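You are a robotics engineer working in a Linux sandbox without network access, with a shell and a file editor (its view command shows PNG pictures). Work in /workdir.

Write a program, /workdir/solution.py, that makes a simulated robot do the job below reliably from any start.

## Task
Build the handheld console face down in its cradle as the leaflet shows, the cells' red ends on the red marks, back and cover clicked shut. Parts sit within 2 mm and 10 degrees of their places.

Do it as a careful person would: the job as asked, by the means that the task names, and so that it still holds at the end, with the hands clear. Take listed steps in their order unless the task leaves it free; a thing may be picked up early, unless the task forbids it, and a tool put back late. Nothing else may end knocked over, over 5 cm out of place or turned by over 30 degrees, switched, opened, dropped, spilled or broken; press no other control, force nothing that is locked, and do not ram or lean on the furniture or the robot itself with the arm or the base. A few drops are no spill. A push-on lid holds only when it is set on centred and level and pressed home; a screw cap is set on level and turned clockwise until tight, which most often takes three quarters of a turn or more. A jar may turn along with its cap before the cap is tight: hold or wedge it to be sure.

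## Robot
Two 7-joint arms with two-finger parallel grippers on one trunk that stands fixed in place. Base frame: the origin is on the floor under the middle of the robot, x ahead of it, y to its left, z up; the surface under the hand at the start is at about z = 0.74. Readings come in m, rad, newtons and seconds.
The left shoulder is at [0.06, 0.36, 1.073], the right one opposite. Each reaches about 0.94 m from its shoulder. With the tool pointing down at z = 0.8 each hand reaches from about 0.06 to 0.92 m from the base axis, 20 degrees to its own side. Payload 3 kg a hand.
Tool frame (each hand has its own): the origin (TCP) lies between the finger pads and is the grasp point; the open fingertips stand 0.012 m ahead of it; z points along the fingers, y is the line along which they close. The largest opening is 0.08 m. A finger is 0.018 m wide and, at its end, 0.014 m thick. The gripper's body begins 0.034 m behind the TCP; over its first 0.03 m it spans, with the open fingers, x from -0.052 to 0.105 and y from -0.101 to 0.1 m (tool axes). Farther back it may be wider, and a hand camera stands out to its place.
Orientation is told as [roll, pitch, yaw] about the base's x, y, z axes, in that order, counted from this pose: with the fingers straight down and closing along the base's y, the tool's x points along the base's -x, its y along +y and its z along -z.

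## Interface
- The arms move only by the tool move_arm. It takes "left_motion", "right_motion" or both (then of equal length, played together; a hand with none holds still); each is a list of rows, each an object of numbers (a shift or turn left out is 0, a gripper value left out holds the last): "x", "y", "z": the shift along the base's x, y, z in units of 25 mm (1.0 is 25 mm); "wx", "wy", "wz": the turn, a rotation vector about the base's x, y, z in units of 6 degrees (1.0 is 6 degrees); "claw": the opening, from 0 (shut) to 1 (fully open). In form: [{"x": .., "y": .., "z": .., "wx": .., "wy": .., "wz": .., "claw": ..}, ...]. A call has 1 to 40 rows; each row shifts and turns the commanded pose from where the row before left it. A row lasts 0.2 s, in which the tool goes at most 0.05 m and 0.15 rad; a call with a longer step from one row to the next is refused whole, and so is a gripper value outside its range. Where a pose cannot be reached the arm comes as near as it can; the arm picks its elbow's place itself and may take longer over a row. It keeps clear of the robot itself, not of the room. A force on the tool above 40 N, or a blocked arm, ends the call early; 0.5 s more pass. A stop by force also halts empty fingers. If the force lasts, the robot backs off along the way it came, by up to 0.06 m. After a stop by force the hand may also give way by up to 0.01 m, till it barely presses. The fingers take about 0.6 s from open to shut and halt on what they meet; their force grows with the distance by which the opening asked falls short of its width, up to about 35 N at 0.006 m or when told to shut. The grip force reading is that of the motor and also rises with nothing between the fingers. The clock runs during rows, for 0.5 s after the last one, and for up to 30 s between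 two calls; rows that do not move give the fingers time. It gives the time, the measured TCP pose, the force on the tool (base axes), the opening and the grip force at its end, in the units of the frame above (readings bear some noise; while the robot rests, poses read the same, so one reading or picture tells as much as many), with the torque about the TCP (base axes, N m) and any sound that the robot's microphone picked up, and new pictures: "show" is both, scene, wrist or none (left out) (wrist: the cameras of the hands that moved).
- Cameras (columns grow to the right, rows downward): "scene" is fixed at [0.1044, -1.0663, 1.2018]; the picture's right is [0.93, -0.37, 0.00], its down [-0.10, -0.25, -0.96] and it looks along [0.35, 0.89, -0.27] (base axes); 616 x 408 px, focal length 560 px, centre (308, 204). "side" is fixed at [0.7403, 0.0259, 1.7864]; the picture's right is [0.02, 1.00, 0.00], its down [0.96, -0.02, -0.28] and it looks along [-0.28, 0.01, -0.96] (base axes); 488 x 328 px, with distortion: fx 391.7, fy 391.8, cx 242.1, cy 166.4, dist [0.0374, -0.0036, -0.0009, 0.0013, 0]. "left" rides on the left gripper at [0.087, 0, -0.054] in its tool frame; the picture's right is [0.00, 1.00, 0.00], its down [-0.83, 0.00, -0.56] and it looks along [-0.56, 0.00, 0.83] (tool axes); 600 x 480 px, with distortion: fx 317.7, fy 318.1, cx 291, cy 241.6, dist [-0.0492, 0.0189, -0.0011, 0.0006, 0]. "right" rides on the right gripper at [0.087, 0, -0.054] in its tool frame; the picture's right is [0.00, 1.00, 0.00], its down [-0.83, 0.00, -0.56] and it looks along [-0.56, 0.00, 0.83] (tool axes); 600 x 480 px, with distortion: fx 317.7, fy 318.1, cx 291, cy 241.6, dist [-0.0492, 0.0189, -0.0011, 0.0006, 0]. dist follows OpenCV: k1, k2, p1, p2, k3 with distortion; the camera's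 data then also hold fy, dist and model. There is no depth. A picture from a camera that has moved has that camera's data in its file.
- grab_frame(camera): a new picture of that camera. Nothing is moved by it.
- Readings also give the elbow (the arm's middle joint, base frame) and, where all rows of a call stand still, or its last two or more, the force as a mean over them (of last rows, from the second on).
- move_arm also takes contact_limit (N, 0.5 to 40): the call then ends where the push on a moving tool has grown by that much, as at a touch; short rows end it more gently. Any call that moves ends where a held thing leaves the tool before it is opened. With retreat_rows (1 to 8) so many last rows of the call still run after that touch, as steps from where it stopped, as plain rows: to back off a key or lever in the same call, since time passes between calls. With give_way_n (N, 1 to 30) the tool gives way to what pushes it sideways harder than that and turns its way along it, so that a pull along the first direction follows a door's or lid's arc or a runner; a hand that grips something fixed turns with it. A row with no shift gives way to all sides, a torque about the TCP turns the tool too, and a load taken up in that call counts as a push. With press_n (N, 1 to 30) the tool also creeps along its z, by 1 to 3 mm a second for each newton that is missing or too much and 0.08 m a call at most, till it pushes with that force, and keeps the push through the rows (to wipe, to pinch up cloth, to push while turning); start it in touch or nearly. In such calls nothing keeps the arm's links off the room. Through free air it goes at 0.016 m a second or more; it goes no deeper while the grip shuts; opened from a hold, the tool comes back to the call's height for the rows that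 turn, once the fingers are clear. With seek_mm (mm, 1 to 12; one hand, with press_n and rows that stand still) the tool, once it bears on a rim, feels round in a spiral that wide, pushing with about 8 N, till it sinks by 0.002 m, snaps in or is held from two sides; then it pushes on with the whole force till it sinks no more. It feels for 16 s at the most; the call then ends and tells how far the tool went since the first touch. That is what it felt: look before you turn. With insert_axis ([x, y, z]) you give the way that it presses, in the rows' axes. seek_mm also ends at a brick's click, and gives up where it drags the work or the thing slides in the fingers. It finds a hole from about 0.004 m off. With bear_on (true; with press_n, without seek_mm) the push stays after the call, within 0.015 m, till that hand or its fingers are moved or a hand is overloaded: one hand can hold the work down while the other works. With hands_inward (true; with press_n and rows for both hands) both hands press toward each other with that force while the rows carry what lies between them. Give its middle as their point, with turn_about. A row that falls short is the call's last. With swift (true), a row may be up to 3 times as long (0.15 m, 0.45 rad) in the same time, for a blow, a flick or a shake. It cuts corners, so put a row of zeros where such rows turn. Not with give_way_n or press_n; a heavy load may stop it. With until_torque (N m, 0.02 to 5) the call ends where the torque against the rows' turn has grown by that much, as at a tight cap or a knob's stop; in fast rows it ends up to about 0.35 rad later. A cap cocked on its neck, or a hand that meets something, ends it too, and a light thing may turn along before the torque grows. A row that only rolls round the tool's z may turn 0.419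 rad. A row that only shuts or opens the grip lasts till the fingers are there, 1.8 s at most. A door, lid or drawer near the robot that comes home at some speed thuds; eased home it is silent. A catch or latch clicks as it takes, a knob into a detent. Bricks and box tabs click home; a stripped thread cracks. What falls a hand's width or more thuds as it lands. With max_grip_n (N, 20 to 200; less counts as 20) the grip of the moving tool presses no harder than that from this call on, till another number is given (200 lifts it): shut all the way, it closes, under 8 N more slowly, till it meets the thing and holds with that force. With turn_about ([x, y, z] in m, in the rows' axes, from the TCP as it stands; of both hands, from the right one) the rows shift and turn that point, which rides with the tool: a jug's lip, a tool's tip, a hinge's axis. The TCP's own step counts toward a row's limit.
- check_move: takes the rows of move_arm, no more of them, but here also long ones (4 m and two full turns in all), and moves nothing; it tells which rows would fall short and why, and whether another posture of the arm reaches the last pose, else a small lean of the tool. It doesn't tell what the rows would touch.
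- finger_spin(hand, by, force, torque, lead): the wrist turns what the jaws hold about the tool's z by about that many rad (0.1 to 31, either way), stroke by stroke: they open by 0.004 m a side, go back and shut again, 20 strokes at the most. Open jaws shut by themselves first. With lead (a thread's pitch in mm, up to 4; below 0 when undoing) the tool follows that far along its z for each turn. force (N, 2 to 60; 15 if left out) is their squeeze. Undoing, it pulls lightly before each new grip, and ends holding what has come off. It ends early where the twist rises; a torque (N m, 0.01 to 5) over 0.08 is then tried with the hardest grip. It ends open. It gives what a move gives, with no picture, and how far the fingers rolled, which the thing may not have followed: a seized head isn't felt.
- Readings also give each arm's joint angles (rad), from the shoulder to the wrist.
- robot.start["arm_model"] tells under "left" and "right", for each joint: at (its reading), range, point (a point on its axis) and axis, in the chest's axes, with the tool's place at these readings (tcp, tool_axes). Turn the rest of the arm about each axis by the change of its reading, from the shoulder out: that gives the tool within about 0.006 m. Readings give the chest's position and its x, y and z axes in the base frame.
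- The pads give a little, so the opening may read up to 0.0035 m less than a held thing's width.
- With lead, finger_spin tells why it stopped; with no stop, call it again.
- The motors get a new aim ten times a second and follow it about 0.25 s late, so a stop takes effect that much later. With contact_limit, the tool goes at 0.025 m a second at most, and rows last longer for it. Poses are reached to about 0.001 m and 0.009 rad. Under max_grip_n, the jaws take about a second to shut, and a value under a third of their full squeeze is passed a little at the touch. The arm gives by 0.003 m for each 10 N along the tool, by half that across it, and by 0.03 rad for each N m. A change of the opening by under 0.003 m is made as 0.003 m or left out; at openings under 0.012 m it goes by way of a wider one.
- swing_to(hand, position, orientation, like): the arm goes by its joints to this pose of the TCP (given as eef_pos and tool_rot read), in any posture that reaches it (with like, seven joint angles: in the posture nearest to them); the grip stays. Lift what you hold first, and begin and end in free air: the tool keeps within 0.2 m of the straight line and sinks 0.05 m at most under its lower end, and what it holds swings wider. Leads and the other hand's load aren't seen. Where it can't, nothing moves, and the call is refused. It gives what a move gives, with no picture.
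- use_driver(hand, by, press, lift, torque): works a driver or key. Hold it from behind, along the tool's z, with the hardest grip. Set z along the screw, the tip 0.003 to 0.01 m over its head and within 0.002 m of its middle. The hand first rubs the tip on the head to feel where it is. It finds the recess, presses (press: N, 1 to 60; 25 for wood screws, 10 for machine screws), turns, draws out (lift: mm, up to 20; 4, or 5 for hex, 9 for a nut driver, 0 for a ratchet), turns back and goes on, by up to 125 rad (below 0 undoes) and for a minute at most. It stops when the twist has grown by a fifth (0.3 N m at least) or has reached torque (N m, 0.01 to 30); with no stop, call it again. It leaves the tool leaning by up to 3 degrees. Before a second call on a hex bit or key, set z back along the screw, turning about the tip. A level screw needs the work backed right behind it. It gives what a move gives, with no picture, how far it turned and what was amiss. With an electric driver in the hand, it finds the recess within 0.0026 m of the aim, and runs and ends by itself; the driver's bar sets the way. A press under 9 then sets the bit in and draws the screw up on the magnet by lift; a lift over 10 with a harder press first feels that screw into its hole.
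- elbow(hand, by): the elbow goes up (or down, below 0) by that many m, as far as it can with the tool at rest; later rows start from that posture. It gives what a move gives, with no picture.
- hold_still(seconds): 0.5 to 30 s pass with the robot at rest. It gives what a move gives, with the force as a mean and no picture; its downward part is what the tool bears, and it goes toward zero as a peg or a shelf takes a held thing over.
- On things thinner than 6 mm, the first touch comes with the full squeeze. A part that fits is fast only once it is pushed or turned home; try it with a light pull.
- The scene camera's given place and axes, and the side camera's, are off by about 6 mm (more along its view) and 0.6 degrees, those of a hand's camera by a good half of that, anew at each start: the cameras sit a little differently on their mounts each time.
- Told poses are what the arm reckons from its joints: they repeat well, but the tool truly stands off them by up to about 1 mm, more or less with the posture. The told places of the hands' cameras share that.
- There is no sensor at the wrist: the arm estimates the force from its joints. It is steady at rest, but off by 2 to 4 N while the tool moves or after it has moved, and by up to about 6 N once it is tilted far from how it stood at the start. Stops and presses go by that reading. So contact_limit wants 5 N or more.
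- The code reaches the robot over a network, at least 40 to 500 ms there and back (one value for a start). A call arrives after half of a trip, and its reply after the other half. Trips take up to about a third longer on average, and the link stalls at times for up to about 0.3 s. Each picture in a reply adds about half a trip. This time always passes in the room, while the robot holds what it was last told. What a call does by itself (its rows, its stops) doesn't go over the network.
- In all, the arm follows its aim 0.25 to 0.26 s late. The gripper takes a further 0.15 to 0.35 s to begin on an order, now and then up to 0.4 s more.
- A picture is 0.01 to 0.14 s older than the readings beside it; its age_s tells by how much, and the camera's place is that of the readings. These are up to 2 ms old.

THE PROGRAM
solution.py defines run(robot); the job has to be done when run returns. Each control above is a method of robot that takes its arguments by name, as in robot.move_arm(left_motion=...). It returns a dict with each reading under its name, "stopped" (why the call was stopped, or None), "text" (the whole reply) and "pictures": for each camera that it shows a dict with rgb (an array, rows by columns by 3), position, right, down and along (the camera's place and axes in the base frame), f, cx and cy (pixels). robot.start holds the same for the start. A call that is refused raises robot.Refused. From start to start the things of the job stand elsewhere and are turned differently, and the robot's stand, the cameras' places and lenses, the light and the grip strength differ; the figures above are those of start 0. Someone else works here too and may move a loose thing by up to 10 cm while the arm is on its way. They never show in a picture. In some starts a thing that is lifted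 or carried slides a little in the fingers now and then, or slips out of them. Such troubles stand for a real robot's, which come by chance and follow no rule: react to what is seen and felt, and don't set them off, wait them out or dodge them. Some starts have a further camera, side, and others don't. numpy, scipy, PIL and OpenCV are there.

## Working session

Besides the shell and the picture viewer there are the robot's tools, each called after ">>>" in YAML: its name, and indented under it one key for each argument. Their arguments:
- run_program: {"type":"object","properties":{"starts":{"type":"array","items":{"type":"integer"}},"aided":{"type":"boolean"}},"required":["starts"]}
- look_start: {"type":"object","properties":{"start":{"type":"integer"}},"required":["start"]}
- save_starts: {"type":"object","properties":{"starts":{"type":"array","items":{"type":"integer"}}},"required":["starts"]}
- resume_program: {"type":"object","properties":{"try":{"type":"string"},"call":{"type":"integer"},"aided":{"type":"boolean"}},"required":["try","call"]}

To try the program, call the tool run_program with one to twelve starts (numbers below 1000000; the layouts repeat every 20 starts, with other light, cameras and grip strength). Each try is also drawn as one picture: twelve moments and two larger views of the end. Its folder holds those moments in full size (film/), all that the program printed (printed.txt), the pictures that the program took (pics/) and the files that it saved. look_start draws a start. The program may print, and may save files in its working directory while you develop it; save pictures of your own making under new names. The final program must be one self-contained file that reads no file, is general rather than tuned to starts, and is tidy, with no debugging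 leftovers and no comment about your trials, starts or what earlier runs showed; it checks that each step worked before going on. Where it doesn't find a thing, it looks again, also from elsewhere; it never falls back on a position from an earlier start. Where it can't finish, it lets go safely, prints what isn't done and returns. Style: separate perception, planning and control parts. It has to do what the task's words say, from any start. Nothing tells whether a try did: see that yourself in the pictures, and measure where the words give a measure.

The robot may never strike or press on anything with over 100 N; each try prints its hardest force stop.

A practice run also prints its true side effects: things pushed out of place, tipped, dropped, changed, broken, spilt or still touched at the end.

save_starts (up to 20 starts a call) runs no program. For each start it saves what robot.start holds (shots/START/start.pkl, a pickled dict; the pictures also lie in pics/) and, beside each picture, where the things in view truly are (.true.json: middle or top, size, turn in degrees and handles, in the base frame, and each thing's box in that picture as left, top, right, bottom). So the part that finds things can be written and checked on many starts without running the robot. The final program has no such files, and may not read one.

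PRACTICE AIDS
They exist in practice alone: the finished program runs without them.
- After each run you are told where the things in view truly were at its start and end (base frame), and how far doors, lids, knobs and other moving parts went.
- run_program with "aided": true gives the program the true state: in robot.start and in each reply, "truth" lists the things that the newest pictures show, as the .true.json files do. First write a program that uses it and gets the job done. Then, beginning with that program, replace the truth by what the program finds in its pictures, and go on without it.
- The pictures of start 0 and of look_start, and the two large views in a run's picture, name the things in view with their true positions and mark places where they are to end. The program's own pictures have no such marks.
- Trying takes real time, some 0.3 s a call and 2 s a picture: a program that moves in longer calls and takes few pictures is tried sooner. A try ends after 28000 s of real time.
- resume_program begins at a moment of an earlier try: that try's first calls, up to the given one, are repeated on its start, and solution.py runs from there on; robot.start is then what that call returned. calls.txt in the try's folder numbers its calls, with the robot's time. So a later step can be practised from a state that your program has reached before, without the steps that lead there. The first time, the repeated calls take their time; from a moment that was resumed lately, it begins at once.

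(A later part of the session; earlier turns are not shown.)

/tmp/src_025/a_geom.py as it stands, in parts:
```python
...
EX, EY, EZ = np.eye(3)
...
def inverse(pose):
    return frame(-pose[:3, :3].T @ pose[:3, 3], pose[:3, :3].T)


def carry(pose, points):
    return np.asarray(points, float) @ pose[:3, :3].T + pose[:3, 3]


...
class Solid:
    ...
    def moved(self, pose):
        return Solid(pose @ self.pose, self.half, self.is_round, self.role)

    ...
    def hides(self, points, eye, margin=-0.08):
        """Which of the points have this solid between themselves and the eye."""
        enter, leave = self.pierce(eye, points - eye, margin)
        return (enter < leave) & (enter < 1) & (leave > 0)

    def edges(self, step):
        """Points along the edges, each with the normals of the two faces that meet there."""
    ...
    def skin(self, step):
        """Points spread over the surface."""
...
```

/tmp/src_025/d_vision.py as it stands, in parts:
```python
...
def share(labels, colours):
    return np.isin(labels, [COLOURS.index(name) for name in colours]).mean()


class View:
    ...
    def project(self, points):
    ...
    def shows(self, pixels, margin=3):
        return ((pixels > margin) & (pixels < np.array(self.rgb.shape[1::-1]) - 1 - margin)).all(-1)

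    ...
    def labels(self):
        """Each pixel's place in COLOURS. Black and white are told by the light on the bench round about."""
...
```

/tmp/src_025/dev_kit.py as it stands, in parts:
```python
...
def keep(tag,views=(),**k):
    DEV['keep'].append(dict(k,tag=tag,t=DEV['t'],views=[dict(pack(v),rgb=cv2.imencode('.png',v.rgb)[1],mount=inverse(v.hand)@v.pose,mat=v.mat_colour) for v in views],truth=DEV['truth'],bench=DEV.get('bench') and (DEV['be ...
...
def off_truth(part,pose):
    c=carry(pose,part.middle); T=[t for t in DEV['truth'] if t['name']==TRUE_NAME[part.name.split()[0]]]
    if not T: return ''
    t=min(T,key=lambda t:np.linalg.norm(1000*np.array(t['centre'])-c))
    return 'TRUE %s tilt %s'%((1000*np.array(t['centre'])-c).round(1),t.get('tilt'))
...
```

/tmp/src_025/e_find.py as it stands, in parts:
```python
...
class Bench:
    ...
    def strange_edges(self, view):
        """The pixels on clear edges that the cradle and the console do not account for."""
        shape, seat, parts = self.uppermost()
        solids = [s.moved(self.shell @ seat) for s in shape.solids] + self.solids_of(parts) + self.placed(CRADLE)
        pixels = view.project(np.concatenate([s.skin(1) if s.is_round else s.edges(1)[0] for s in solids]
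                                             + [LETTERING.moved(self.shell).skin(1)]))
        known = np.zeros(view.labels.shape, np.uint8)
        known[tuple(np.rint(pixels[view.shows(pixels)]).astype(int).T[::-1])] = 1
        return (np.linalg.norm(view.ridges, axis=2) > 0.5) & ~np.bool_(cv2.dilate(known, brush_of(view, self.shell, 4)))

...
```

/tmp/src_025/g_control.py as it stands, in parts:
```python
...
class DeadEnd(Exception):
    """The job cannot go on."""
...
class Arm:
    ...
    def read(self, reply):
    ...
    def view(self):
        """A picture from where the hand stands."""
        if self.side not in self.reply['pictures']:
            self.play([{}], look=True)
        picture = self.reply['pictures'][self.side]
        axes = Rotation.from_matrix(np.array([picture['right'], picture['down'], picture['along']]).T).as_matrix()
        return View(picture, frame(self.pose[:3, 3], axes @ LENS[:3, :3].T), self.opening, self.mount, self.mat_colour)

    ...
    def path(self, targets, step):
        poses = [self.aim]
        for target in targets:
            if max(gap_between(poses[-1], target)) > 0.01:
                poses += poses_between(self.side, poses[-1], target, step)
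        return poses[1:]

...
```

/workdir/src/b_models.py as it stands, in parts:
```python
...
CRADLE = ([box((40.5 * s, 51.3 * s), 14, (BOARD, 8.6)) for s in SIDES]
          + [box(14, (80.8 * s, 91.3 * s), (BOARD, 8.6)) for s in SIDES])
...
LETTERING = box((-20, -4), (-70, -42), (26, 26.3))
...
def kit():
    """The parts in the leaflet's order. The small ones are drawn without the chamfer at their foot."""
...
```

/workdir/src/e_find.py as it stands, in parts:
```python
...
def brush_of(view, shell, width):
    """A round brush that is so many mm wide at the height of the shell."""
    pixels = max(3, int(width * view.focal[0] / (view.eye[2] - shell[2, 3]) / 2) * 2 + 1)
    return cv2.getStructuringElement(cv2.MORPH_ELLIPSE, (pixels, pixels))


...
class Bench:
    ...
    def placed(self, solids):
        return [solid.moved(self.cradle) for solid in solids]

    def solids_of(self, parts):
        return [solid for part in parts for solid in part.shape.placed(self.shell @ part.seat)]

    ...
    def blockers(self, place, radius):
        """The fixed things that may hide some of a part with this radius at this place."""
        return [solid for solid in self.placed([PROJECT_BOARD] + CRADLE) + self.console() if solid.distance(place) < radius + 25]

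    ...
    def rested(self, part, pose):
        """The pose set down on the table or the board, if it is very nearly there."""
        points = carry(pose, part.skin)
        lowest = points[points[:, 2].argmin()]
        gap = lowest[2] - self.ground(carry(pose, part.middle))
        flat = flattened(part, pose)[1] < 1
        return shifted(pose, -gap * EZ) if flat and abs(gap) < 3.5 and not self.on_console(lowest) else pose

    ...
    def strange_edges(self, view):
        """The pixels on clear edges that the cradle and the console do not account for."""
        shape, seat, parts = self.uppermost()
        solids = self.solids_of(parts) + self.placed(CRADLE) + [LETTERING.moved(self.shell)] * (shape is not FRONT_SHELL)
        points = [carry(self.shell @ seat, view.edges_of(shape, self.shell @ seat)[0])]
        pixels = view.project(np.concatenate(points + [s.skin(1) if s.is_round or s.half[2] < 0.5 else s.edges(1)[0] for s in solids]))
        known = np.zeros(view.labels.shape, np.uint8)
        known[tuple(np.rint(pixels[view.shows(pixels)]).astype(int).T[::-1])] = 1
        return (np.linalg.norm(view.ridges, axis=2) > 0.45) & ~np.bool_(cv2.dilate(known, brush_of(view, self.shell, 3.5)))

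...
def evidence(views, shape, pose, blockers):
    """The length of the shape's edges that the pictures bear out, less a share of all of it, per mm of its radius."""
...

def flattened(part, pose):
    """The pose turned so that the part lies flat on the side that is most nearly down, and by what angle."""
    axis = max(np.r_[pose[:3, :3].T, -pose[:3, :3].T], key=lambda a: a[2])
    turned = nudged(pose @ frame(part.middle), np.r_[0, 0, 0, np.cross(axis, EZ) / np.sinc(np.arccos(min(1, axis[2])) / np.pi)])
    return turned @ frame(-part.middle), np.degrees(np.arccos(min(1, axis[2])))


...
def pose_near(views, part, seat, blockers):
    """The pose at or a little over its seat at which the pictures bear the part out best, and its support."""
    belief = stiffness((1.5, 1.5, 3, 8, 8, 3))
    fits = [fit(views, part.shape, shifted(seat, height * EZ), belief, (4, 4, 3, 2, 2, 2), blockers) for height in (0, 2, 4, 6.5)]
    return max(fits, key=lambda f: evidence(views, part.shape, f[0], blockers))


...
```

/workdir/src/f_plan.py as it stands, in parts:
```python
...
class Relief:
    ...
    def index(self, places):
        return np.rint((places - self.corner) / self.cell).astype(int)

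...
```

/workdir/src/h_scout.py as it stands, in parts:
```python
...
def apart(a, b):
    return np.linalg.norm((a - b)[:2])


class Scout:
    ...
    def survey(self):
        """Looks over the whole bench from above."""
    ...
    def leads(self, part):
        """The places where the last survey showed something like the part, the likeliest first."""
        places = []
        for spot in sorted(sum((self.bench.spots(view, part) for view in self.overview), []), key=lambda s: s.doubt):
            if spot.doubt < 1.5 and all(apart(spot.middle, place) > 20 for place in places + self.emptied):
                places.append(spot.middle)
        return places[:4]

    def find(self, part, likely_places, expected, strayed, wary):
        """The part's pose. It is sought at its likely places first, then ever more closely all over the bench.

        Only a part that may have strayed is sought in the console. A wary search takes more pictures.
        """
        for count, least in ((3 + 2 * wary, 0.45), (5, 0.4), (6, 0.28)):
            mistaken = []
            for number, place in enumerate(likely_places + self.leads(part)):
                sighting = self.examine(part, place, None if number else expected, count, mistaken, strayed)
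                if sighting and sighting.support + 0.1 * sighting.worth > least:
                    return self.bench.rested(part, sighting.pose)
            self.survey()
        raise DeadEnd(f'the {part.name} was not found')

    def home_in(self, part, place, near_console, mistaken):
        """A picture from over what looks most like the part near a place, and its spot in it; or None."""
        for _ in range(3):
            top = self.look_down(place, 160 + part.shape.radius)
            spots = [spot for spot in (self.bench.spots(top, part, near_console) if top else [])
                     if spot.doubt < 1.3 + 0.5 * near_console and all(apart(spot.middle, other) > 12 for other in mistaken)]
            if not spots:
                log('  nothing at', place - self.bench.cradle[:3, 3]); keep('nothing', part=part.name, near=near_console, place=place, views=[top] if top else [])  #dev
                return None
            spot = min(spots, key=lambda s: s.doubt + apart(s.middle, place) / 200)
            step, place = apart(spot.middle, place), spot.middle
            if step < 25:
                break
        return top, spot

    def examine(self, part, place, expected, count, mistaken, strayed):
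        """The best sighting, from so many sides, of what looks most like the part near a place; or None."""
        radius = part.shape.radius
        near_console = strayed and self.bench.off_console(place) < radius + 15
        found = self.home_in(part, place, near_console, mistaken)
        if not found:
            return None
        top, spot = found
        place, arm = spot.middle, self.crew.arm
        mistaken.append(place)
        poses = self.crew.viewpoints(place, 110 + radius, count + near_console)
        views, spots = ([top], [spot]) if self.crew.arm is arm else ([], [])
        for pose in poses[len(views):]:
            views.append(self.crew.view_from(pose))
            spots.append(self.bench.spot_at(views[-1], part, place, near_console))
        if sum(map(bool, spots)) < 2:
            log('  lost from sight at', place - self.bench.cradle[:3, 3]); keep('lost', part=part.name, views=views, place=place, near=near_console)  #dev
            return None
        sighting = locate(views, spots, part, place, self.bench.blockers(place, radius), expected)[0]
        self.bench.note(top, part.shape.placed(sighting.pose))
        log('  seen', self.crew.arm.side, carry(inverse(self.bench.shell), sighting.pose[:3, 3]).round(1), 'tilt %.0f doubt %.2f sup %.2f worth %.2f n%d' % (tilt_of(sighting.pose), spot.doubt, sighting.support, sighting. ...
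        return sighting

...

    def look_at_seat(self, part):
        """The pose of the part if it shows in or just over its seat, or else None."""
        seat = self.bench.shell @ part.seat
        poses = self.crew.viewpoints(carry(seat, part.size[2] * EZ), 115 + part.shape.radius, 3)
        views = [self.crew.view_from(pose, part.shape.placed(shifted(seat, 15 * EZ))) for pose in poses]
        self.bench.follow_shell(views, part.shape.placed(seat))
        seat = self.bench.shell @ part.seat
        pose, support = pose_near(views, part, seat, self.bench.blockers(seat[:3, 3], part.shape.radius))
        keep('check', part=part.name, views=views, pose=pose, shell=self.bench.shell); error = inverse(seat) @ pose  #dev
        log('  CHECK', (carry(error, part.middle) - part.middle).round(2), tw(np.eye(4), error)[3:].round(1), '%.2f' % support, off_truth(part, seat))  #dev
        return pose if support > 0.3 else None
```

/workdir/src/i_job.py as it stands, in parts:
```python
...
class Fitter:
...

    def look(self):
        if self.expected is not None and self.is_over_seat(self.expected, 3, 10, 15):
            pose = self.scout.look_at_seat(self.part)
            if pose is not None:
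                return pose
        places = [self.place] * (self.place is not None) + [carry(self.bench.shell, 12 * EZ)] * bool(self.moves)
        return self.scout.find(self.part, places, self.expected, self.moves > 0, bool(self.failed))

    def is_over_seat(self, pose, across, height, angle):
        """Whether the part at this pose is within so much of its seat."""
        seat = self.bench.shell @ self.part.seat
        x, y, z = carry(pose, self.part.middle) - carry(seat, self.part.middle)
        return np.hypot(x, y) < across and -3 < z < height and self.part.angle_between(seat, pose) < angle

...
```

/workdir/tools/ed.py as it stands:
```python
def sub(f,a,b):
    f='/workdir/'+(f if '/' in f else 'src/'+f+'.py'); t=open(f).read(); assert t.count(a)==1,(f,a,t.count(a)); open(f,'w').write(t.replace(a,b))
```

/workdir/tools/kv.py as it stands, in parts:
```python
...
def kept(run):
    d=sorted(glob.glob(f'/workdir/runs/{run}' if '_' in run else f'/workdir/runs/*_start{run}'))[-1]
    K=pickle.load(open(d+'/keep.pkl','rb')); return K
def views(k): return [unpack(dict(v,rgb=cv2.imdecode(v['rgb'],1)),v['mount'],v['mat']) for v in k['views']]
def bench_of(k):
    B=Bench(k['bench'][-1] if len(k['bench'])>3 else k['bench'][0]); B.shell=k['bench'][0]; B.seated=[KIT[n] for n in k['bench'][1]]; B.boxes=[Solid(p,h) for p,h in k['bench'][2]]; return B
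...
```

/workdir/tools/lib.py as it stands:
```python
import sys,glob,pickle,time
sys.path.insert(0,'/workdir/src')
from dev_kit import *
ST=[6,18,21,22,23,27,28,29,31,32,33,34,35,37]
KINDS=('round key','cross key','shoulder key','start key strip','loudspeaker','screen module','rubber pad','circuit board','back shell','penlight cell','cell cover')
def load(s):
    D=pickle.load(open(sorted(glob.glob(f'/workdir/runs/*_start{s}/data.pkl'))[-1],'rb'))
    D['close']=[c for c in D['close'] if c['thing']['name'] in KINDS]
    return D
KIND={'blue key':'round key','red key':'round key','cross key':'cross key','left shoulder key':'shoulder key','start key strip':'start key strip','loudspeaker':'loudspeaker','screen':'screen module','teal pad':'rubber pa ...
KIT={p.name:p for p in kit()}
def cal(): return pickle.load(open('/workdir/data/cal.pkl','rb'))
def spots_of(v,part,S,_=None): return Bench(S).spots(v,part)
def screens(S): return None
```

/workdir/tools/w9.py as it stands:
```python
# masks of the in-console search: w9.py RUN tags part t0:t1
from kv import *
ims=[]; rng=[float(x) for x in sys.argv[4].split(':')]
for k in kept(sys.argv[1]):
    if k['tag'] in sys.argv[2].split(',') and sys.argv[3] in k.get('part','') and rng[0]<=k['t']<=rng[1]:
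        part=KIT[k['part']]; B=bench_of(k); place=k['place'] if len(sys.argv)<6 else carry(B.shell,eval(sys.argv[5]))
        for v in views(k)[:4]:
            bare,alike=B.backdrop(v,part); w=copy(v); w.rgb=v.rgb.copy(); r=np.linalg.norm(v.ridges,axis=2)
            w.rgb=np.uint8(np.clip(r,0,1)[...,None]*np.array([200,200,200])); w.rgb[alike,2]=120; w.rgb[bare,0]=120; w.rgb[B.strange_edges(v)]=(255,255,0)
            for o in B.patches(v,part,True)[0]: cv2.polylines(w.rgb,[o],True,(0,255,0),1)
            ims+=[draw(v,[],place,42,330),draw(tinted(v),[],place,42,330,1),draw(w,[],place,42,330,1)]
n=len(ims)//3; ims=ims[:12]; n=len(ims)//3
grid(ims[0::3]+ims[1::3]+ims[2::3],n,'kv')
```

View /workdir/view/kv.png

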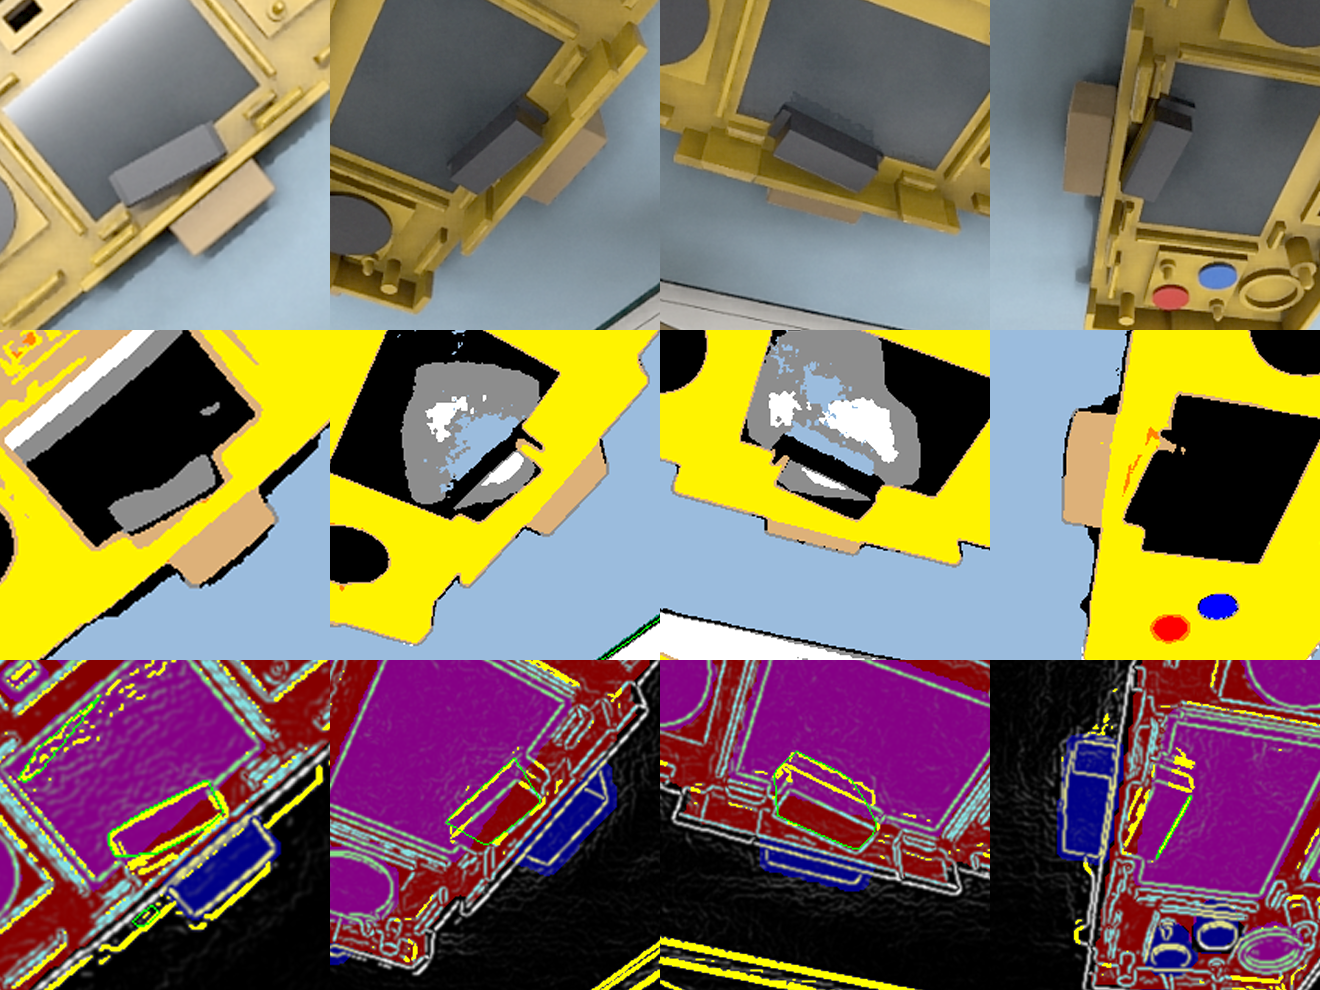

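```bash
cd /workdir/tools; export OMP_NUM_THREADS=1; sed -i 's/place,42,330/place,part.shape.radius+26,330/g' w9.py; python3 w9.py 026_start55 seen cover 2290:2300
```

```text
(no output)
```

View /workdir/view/kv.png

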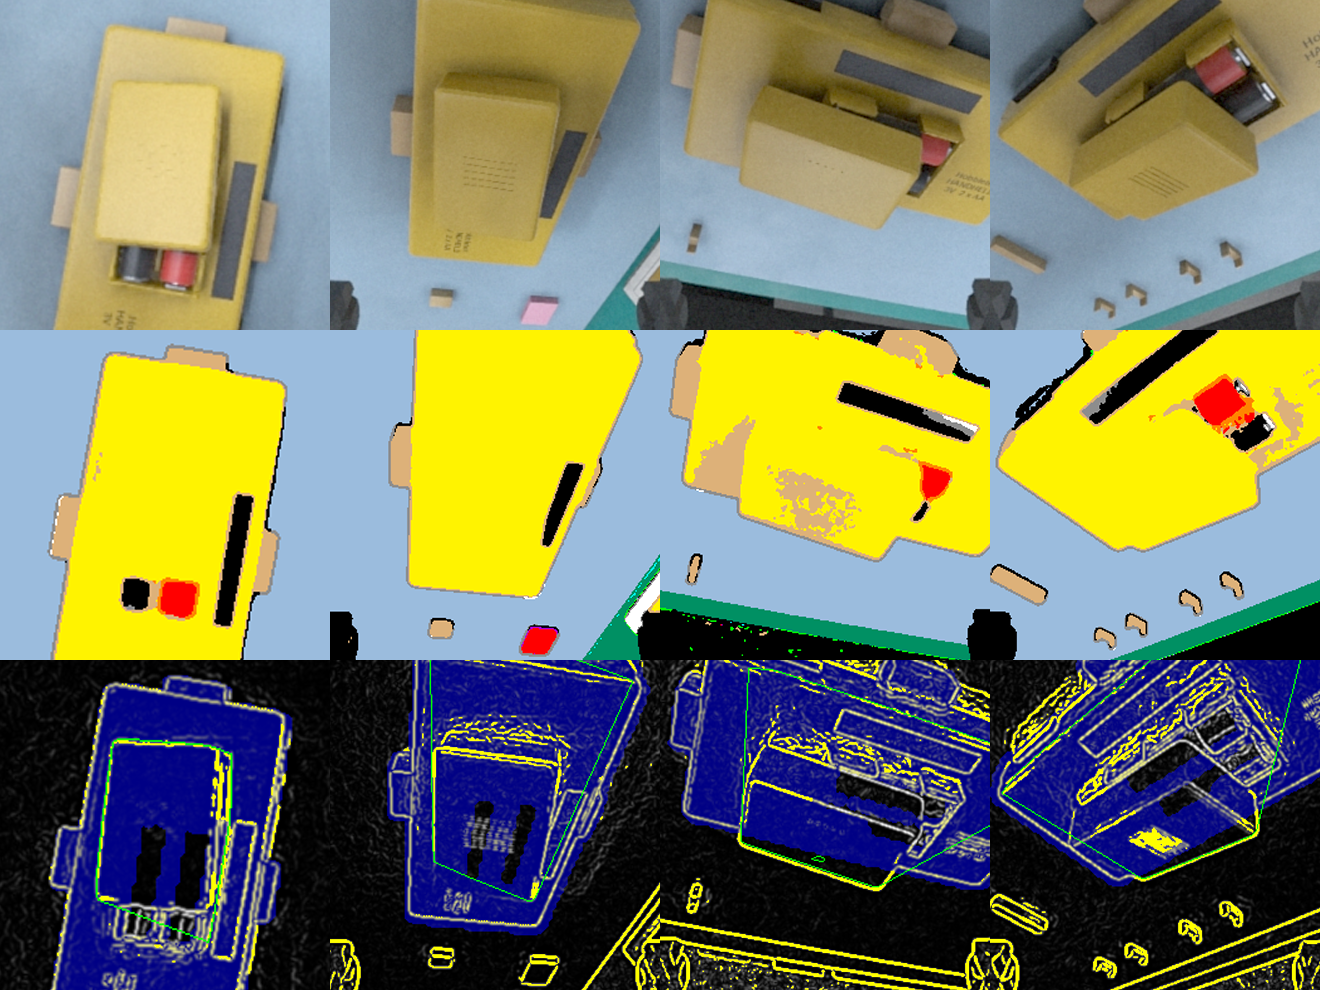

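```bash
cd /workdir; cat > /tmp/e5.py <<'E'
import sys; sys.path.insert(0,'/workdir/tools')
from ed import sub
old=open('/workdir/src/e_find.py').read()
a=old.index("        solids = self.solids_of(parts) + self.placed(CRADLE) + [LETTERING"); b=old.index("        known = np.zeros(view.labels.shape")
sub('e_find',old[a:b],'''        solids = [s.moved(self.shell @ seat) for s in shape.solids] + self.solids_of(parts) + self.placed(CRADLE)
        points = np.concatenate([s.skin(1) if s.is_round else s.edges(1)[0] for s in solids] + [LETTERING.moved(self.shell).skin(1)])
        pixels = view.project(points[~np.any([s.hides(points, view.eye, -0.8) for s in shape.placed(self.shell @ seat)], 0)])
''')
sub('e_find',"> 0.45) & ~np.bool_(cv2.dilate(known, brush_of(view, self.shell, 3.5)))","> 0.5) & ~np.bool_(cv2.dilate(known, brush_of(view, self.shell, 4)))")
E
python3 /tmp/e5.py; cd tools; export OMP_NUM_THREADS=1; timeout 560 python3 w10.py;  python3 w9.py 026_start55 seen cover 2290:2300
```

```text
25 026_start49 far cell 1432 4 [  0.   160.     0.43   3.33  19.16   8.39]
55 bad 1 [32.96 49.8   0.53  3.65  1.13  8.16]
```

```bash
cd /workdir/tools; cat > w11.py <<'E'
# support of pose_near in filled and in empty seats
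from kv import *
from multiprocessing import Pool
from collections import defaultdict
import os
P=kit(); names=[p.name for p in P]
def one(d):
    out=[]
    if not os.path.exists(d+'/keep.pkl'): return out
    K=kept(d.split('/')[-1]); done=set()
    for k in K:
        if k['tag']=='check' and k['part'] not in done:
            done.add(k['part']); i=names.index(k['part']); V=views(k); B=bench_of(k); B.shell=k['shell']; 
            for j in (i,i+1):
                if j>=len(P): continue
                part=P[j]; B.seated=P[:j]; seat=B.shell@part.seat
                if j>i and not all(v.shows(v.project(seat[:3,3])) for v in V): continue
                pose,s=pose_near(V,part,seat,B.blockers(seat[:3,3],part.shape.radius)); e=inverse(seat)@pose
                out.append((part.name,j>i,s,evidence(V,part.shape,pose,B.blockers(seat[:3,3],part.shape.radius)),e[2,3]))
    return out
with Pool(2) as p: R=sum(p.map(one,sorted(glob.glob('/workdir/runs/02[46]*'))[:16],1),[])
for n in names:
    f=np.array([r[2:] for r in R if r[0]==n and not r[1]]); e=np.array([r[2:] for r in R if r[0]==n and r[1]])
    print(n,'filled',np.sort(f[:,0]).round(2)[[0,1,len(f)//2]],'empty',len(e) and (np.sort(e[:,0]).round(2)[[len(e)//2,-2,-1]],e[e[:,0].argmax(),2].round(1)))
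E
export OMP_NUM_THREADS=1; timeout 570 python3 w11.py
```

```text
blue key filled [0.63 0.64 0.74] empty 0
red key filled [0.56 0.62 0.69] empty (array([0.21, 0.25, 0.28]), np.float64(1.1))Traceback (most recent call last):
  File "/workdir/tools/w11.py", line 24, in <module>
    print(n,'filled',np.sort(f[:,0]).round(2)[[0,1,len(f)//2]],'empty',len(e) and (np.sort(e[:,0]).round(2)[[len(e)//2,-2,-1]],e[e[:,0].argmax(),2].round(1)))
                                                                                   ~~~~~~~~~~~~~~~~~~~~~~~~^^^^^^^^^^^^^^^^^^^
IndexError: index -2 is out of bounds for axis 0 with size 1
```

```bash
cd /workdir/tools; sed -i 's/\[\[len(e)\/\/2,-2,-1\]\]/[[len(e)\/\/2,-min(2,len(e)),-1]]/; s/if j>i and not all(v.shows/if j>i and 2>sum(v.shows/; s/for j in (i,i+1):/for j in (i,i+1,i+2)[:3 if i<6 else 2]:/' w11.py; export OMP_NUM_THREADS=1; timeout 570 python3 w11.py
```

```text
blue key filled [0.63 0.64 0.74] empty 0
red key filled [0.56 0.62 0.69] empty (array([0.21, 0.25, 0.28]), np.float64(1.1))
cross key filled [0.57 0.58 0.67] empty (array([0.18, 0.26, 0.27]), np.float64(-0.5))
left shoulder key filled [0.44 0.45 0.47] empty (array([0.13, 0.18, 0.19]), np.float64(4.7))
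right shoulder key filled [0.44 0.45 0.47] empty (array([0.12, 0.24, 0.26]), np.float64(4.7))
start key strip filled [0.44 0.62 0.71] empty (array([0.27, 0.55, 0.62]), np.float64(-1.7))
loudspeaker filled [0.59 0.59 0.61] empty (array([0.16, 0.2 , 0.34]), np.float64(0.2))
screen filled [0.62 0.64 0.7 ] empty (array([0.21, 0.25, 0.25]), np.float64(0.2))
teal pad filled [0.51 0.57 0.58] empty (array([0.24, 0.24, 0.31]), np.float64(0.4))
purple pad filled [0.51 0.54 0.55] empty (array([0.2 , 0.22, 0.25]), np.float64(-0.3))
circuit board filled [0.52 0.56 0.61] empty (array([0.12, 0.17, 0.2 ]), np.float64(4.1))
back shell filled [0.48 0.48 0.51] empty (array([0.09, 0.11, 0.14]), np.float64(-0.2))
near cell filled [0.38 0.41 0.48] empty (array([0.23, 0.27, 0.27]), np.float64(3.1))
far cell filled [0.38 0.38 0.45] empty (array([0.32, 0.35, 0.36]), np.float64(0.6))
cover filled [0.35 0.37 0.4 ] empty (array([0.11, 0.12, 0.15]), np.float64(-0.3))
```

```bash
cd /workdir; cat > /tmp/e6.py <<'E'
import sys; sys.path.insert(0,'/workdir/tools')
from ed import sub
sub('e_find','''def flattened(part, pose):''','''def colours_shown(view, part, pose):
    """The share of the part at this pose that shows in its colours. Within the console, all greys count alike."""
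    pixels = view.project(carry(pose, part.middle + 0.9 * (part.shape.skin - part.middle)))
    labels = view.labels[tuple(np.rint(pixels[view.shows(pixels)]).astype(int).T[::-1])]
    return share(labels, list(part.colours) + ['black', 'white', 'mat'] * ('grey' in part.colours))


def flattened(part, pose):''')
sub('tools/w11.py',"evidence(V,part.shape,pose,B.blockers(seat[:3,3],part.shape.radius))","colours_shown(V[0],part,pose)")
s=open('/workdir/tools/w11.py').read(); s=s[:s.index("    print(n,'filled'")]+"""    print(n,'filled',np.sort(f[:,1]).round(2)[[0,1,len(f)//2]],'empty',len(e) and [tuple(x[:2].round(2).tolist()) for x in e[np.argsort(-e[:,0])[:4]]],len(e) and np.nanmax(e[:,1]).round(2))\n"""
open('/workdir/tools/w11.py','w').write(s)
E
python3 /tmp/e6.py; cd tools; export OMP_NUM_THREADS=1; timeout 570 python3 w11.py 2>&1 | grep -v -i warn
```

```text
  return np.isin(labels, [COLOURS.index(name) for name in colours]).mean()
  ret = ret.dtype.type(ret / rcount)
  return np.isin(labels, [COLOURS.index(name) for name in colours]).mean()
  ret = ret.dtype.type(ret / rcount)
blue key filled [0.93 0.99 1.  ] empty 0 0
red key filled [0.96 0.97 1.  ] empty [(0.28, 0.0), (0.25, 0.0), (0.24, 0.0), (0.22, 0.0)] 0.0
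cross key filled [1. 1. 1.] empty [(0.27, 0.13), (0.26, 0.05), (0.25, 0.07), (0.25, 0.0)] 0.87
left shoulder key filled [0.85 0.96 0.98] empty [(0.19, 0.32), (0.18, 0.33), (0.18, 0.33), (0.15, 0.45)] 1.0
right shoulder key filled [0.96 0.96 0.98] empty [(0.26, 0.26), (0.24, 0.24), (0.22, 0.24), (0.22, 0.24)] 1.0
start key strip filled [0.92 0.93 1.  ] empty [(0.62, 0.0), (0.55, 0.0), (0.51, 0.0), (0.5, 0.0)] 0.42
loudspeaker filled [0.99 0.99 1.  ] empty [(0.34, 0.0), (0.2, 0.0), (0.2, 0.0), (0.2, 0.0)] 0.71
screen filled [1. 1. 1.] empty [(0.25, 0.87), (0.25, 0.81), (0.25, 0.83), (0.24, 0.8)] 0.87
teal pad filled [0.85 0.85 0.86] empty [(0.31, 0.0), (0.24, 0.0), (0.24, 0.0), (0.24, 0.0)] 0.0
purple pad filled [0.94 0.94 0.94] empty [(0.25, 0.0), (0.22, 0.0), (0.21, 0.0), (0.2, 0.0)] 0.0
circuit board filled [0.77 0.77 0.77] empty [(0.2, 0.0), (0.17, 0.01), (0.13, 0.0), (0.13, 0.0)] 0.01
back shell filled [0.87 0.88 0.9 ] empty [(0.14, 0.21), (0.11, 0.18), (0.1, 0.17), (0.09, 0.22)] 0.27
near cell filled [0.81 0.82 0.86] empty [(0.27, 0.18), (0.27, 0.16), (0.26, 0.16), (0.24, 0.21)] 0.21
far cell filled [0.83 0.92 0.94] empty [(0.36, 0.18), (0.35, 0.18), (0.35, 0.18), (0.33, 0.19)] 0.19
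cover filled [1. 1. 1.] empty [(0.15, 0.5), (0.12, 0.61), (0.12, 0.64), (0.11, 0.61)] 0.64
```

```bash
cd /workdir; cat > /tmp/e7.py <<'E'
import sys; sys.path.insert(0,'/workdir/tools')
from ed import sub
sub('h_scout','''    def look_at_seat(self, part):
        """The pose of the part if it shows in or just over its seat, or else None."""''','''    def look_at_seat(self, part, least):
        """The pose of the part if it shows in or just over its seat with at least so much support, or else None."""''')
sub('h_scout',"return pose if support > 0.3 else None","return pose if support > least and colours_shown(views[0], part, pose) > 0.55 else None")
sub('h_scout',"'%.2f' % support, off_truth(part, seat))","'%.2f' % support, 'col %.2f' % colours_shown(views[0], part, pose), off_truth(part, seat))")
old=open('/workdir/src/h_scout.py').read()
a=old.index("    def find(self"); b=old.index("    def home_in")
sub('h_scout',old[a:b],'''    def find(self, part, place, expected, strayed, wary):
        """The part's pose. It is sought at its likely place first, then ever more closely all over the bench.

        A part that may have strayed is sought in the console too. A wary search takes more pictures.
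        """
        for count, least in ((3 + 2 * wary, 0.45), (5, 0.4), (6, 0.28)):
            mistaken = []
            places = [place] * (place is not None) + [carry(self.bench.shell, 12 * EZ)] * strayed + self.leads(part)
            for number, there in enumerate(places):
                sighting = self.examine(part, there, None if number else expected, count, mistaken, strayed)
                if sighting and sighting.support + 0.1 * sighting.worth > least:
                    return self.bench.rested(part, sighting.pose)
            self.survey()
            strayed = True
        raise DeadEnd(f'the {part.name} was not found')

''')
sub('h_scout',"if sum(map(bool, spots)) < 2:","if sum(map(bool, spots)) < 2 - near_console:")
sub('h_scout',"""            if not spots:
""","""            spots = [spot for spot in spots if apart(spot.middle, place) < 140]
            if not spots:
""")
old=open('/workdir/src/i_job.py').read()
a=old.index("    def look(self"); b=old.index("    def is_over_seat")
sub('i_job',old[a:b],'''    def look(self):
        """The part's pose. If it was put into its seat, or fell near that, it is sought there first."""
        put_in = self.expected is not None and self.is_over_seat(self.expected, 3, 10, 15)
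        fell_near = self.expected is None and self.moves and apart(self.place, carry(self.bench.shell, self.part.seat[:3, 3])) < 25
        pose = self.scout.look_at_seat(self.part, 0.3 if put_in else 0.43) if put_in or fell_near else None
        if pose is None:
            pose = self.scout.find(self.part, self.place, self.expected, self.moves > 0, bool(self.failed))
        return pose

''')
E
python3 /tmp/e7.py; grep -n "near_console = " src/h_scout.py; sed -i "s/^SEED=0; K0=0; FIRSTS=.*/SEED=0; K0=0; FIRSTS=(0,0,2,3,3,4,5,6); SKIP=('near cell','far cell'); OVER=0.8/" exp/drop.py; tools/mk.sh "" "" "" exp/drop.py
```

```text
143:        near_console = strayed and self.bench.off_console(place) < radius + 15
built 2165 lines
```

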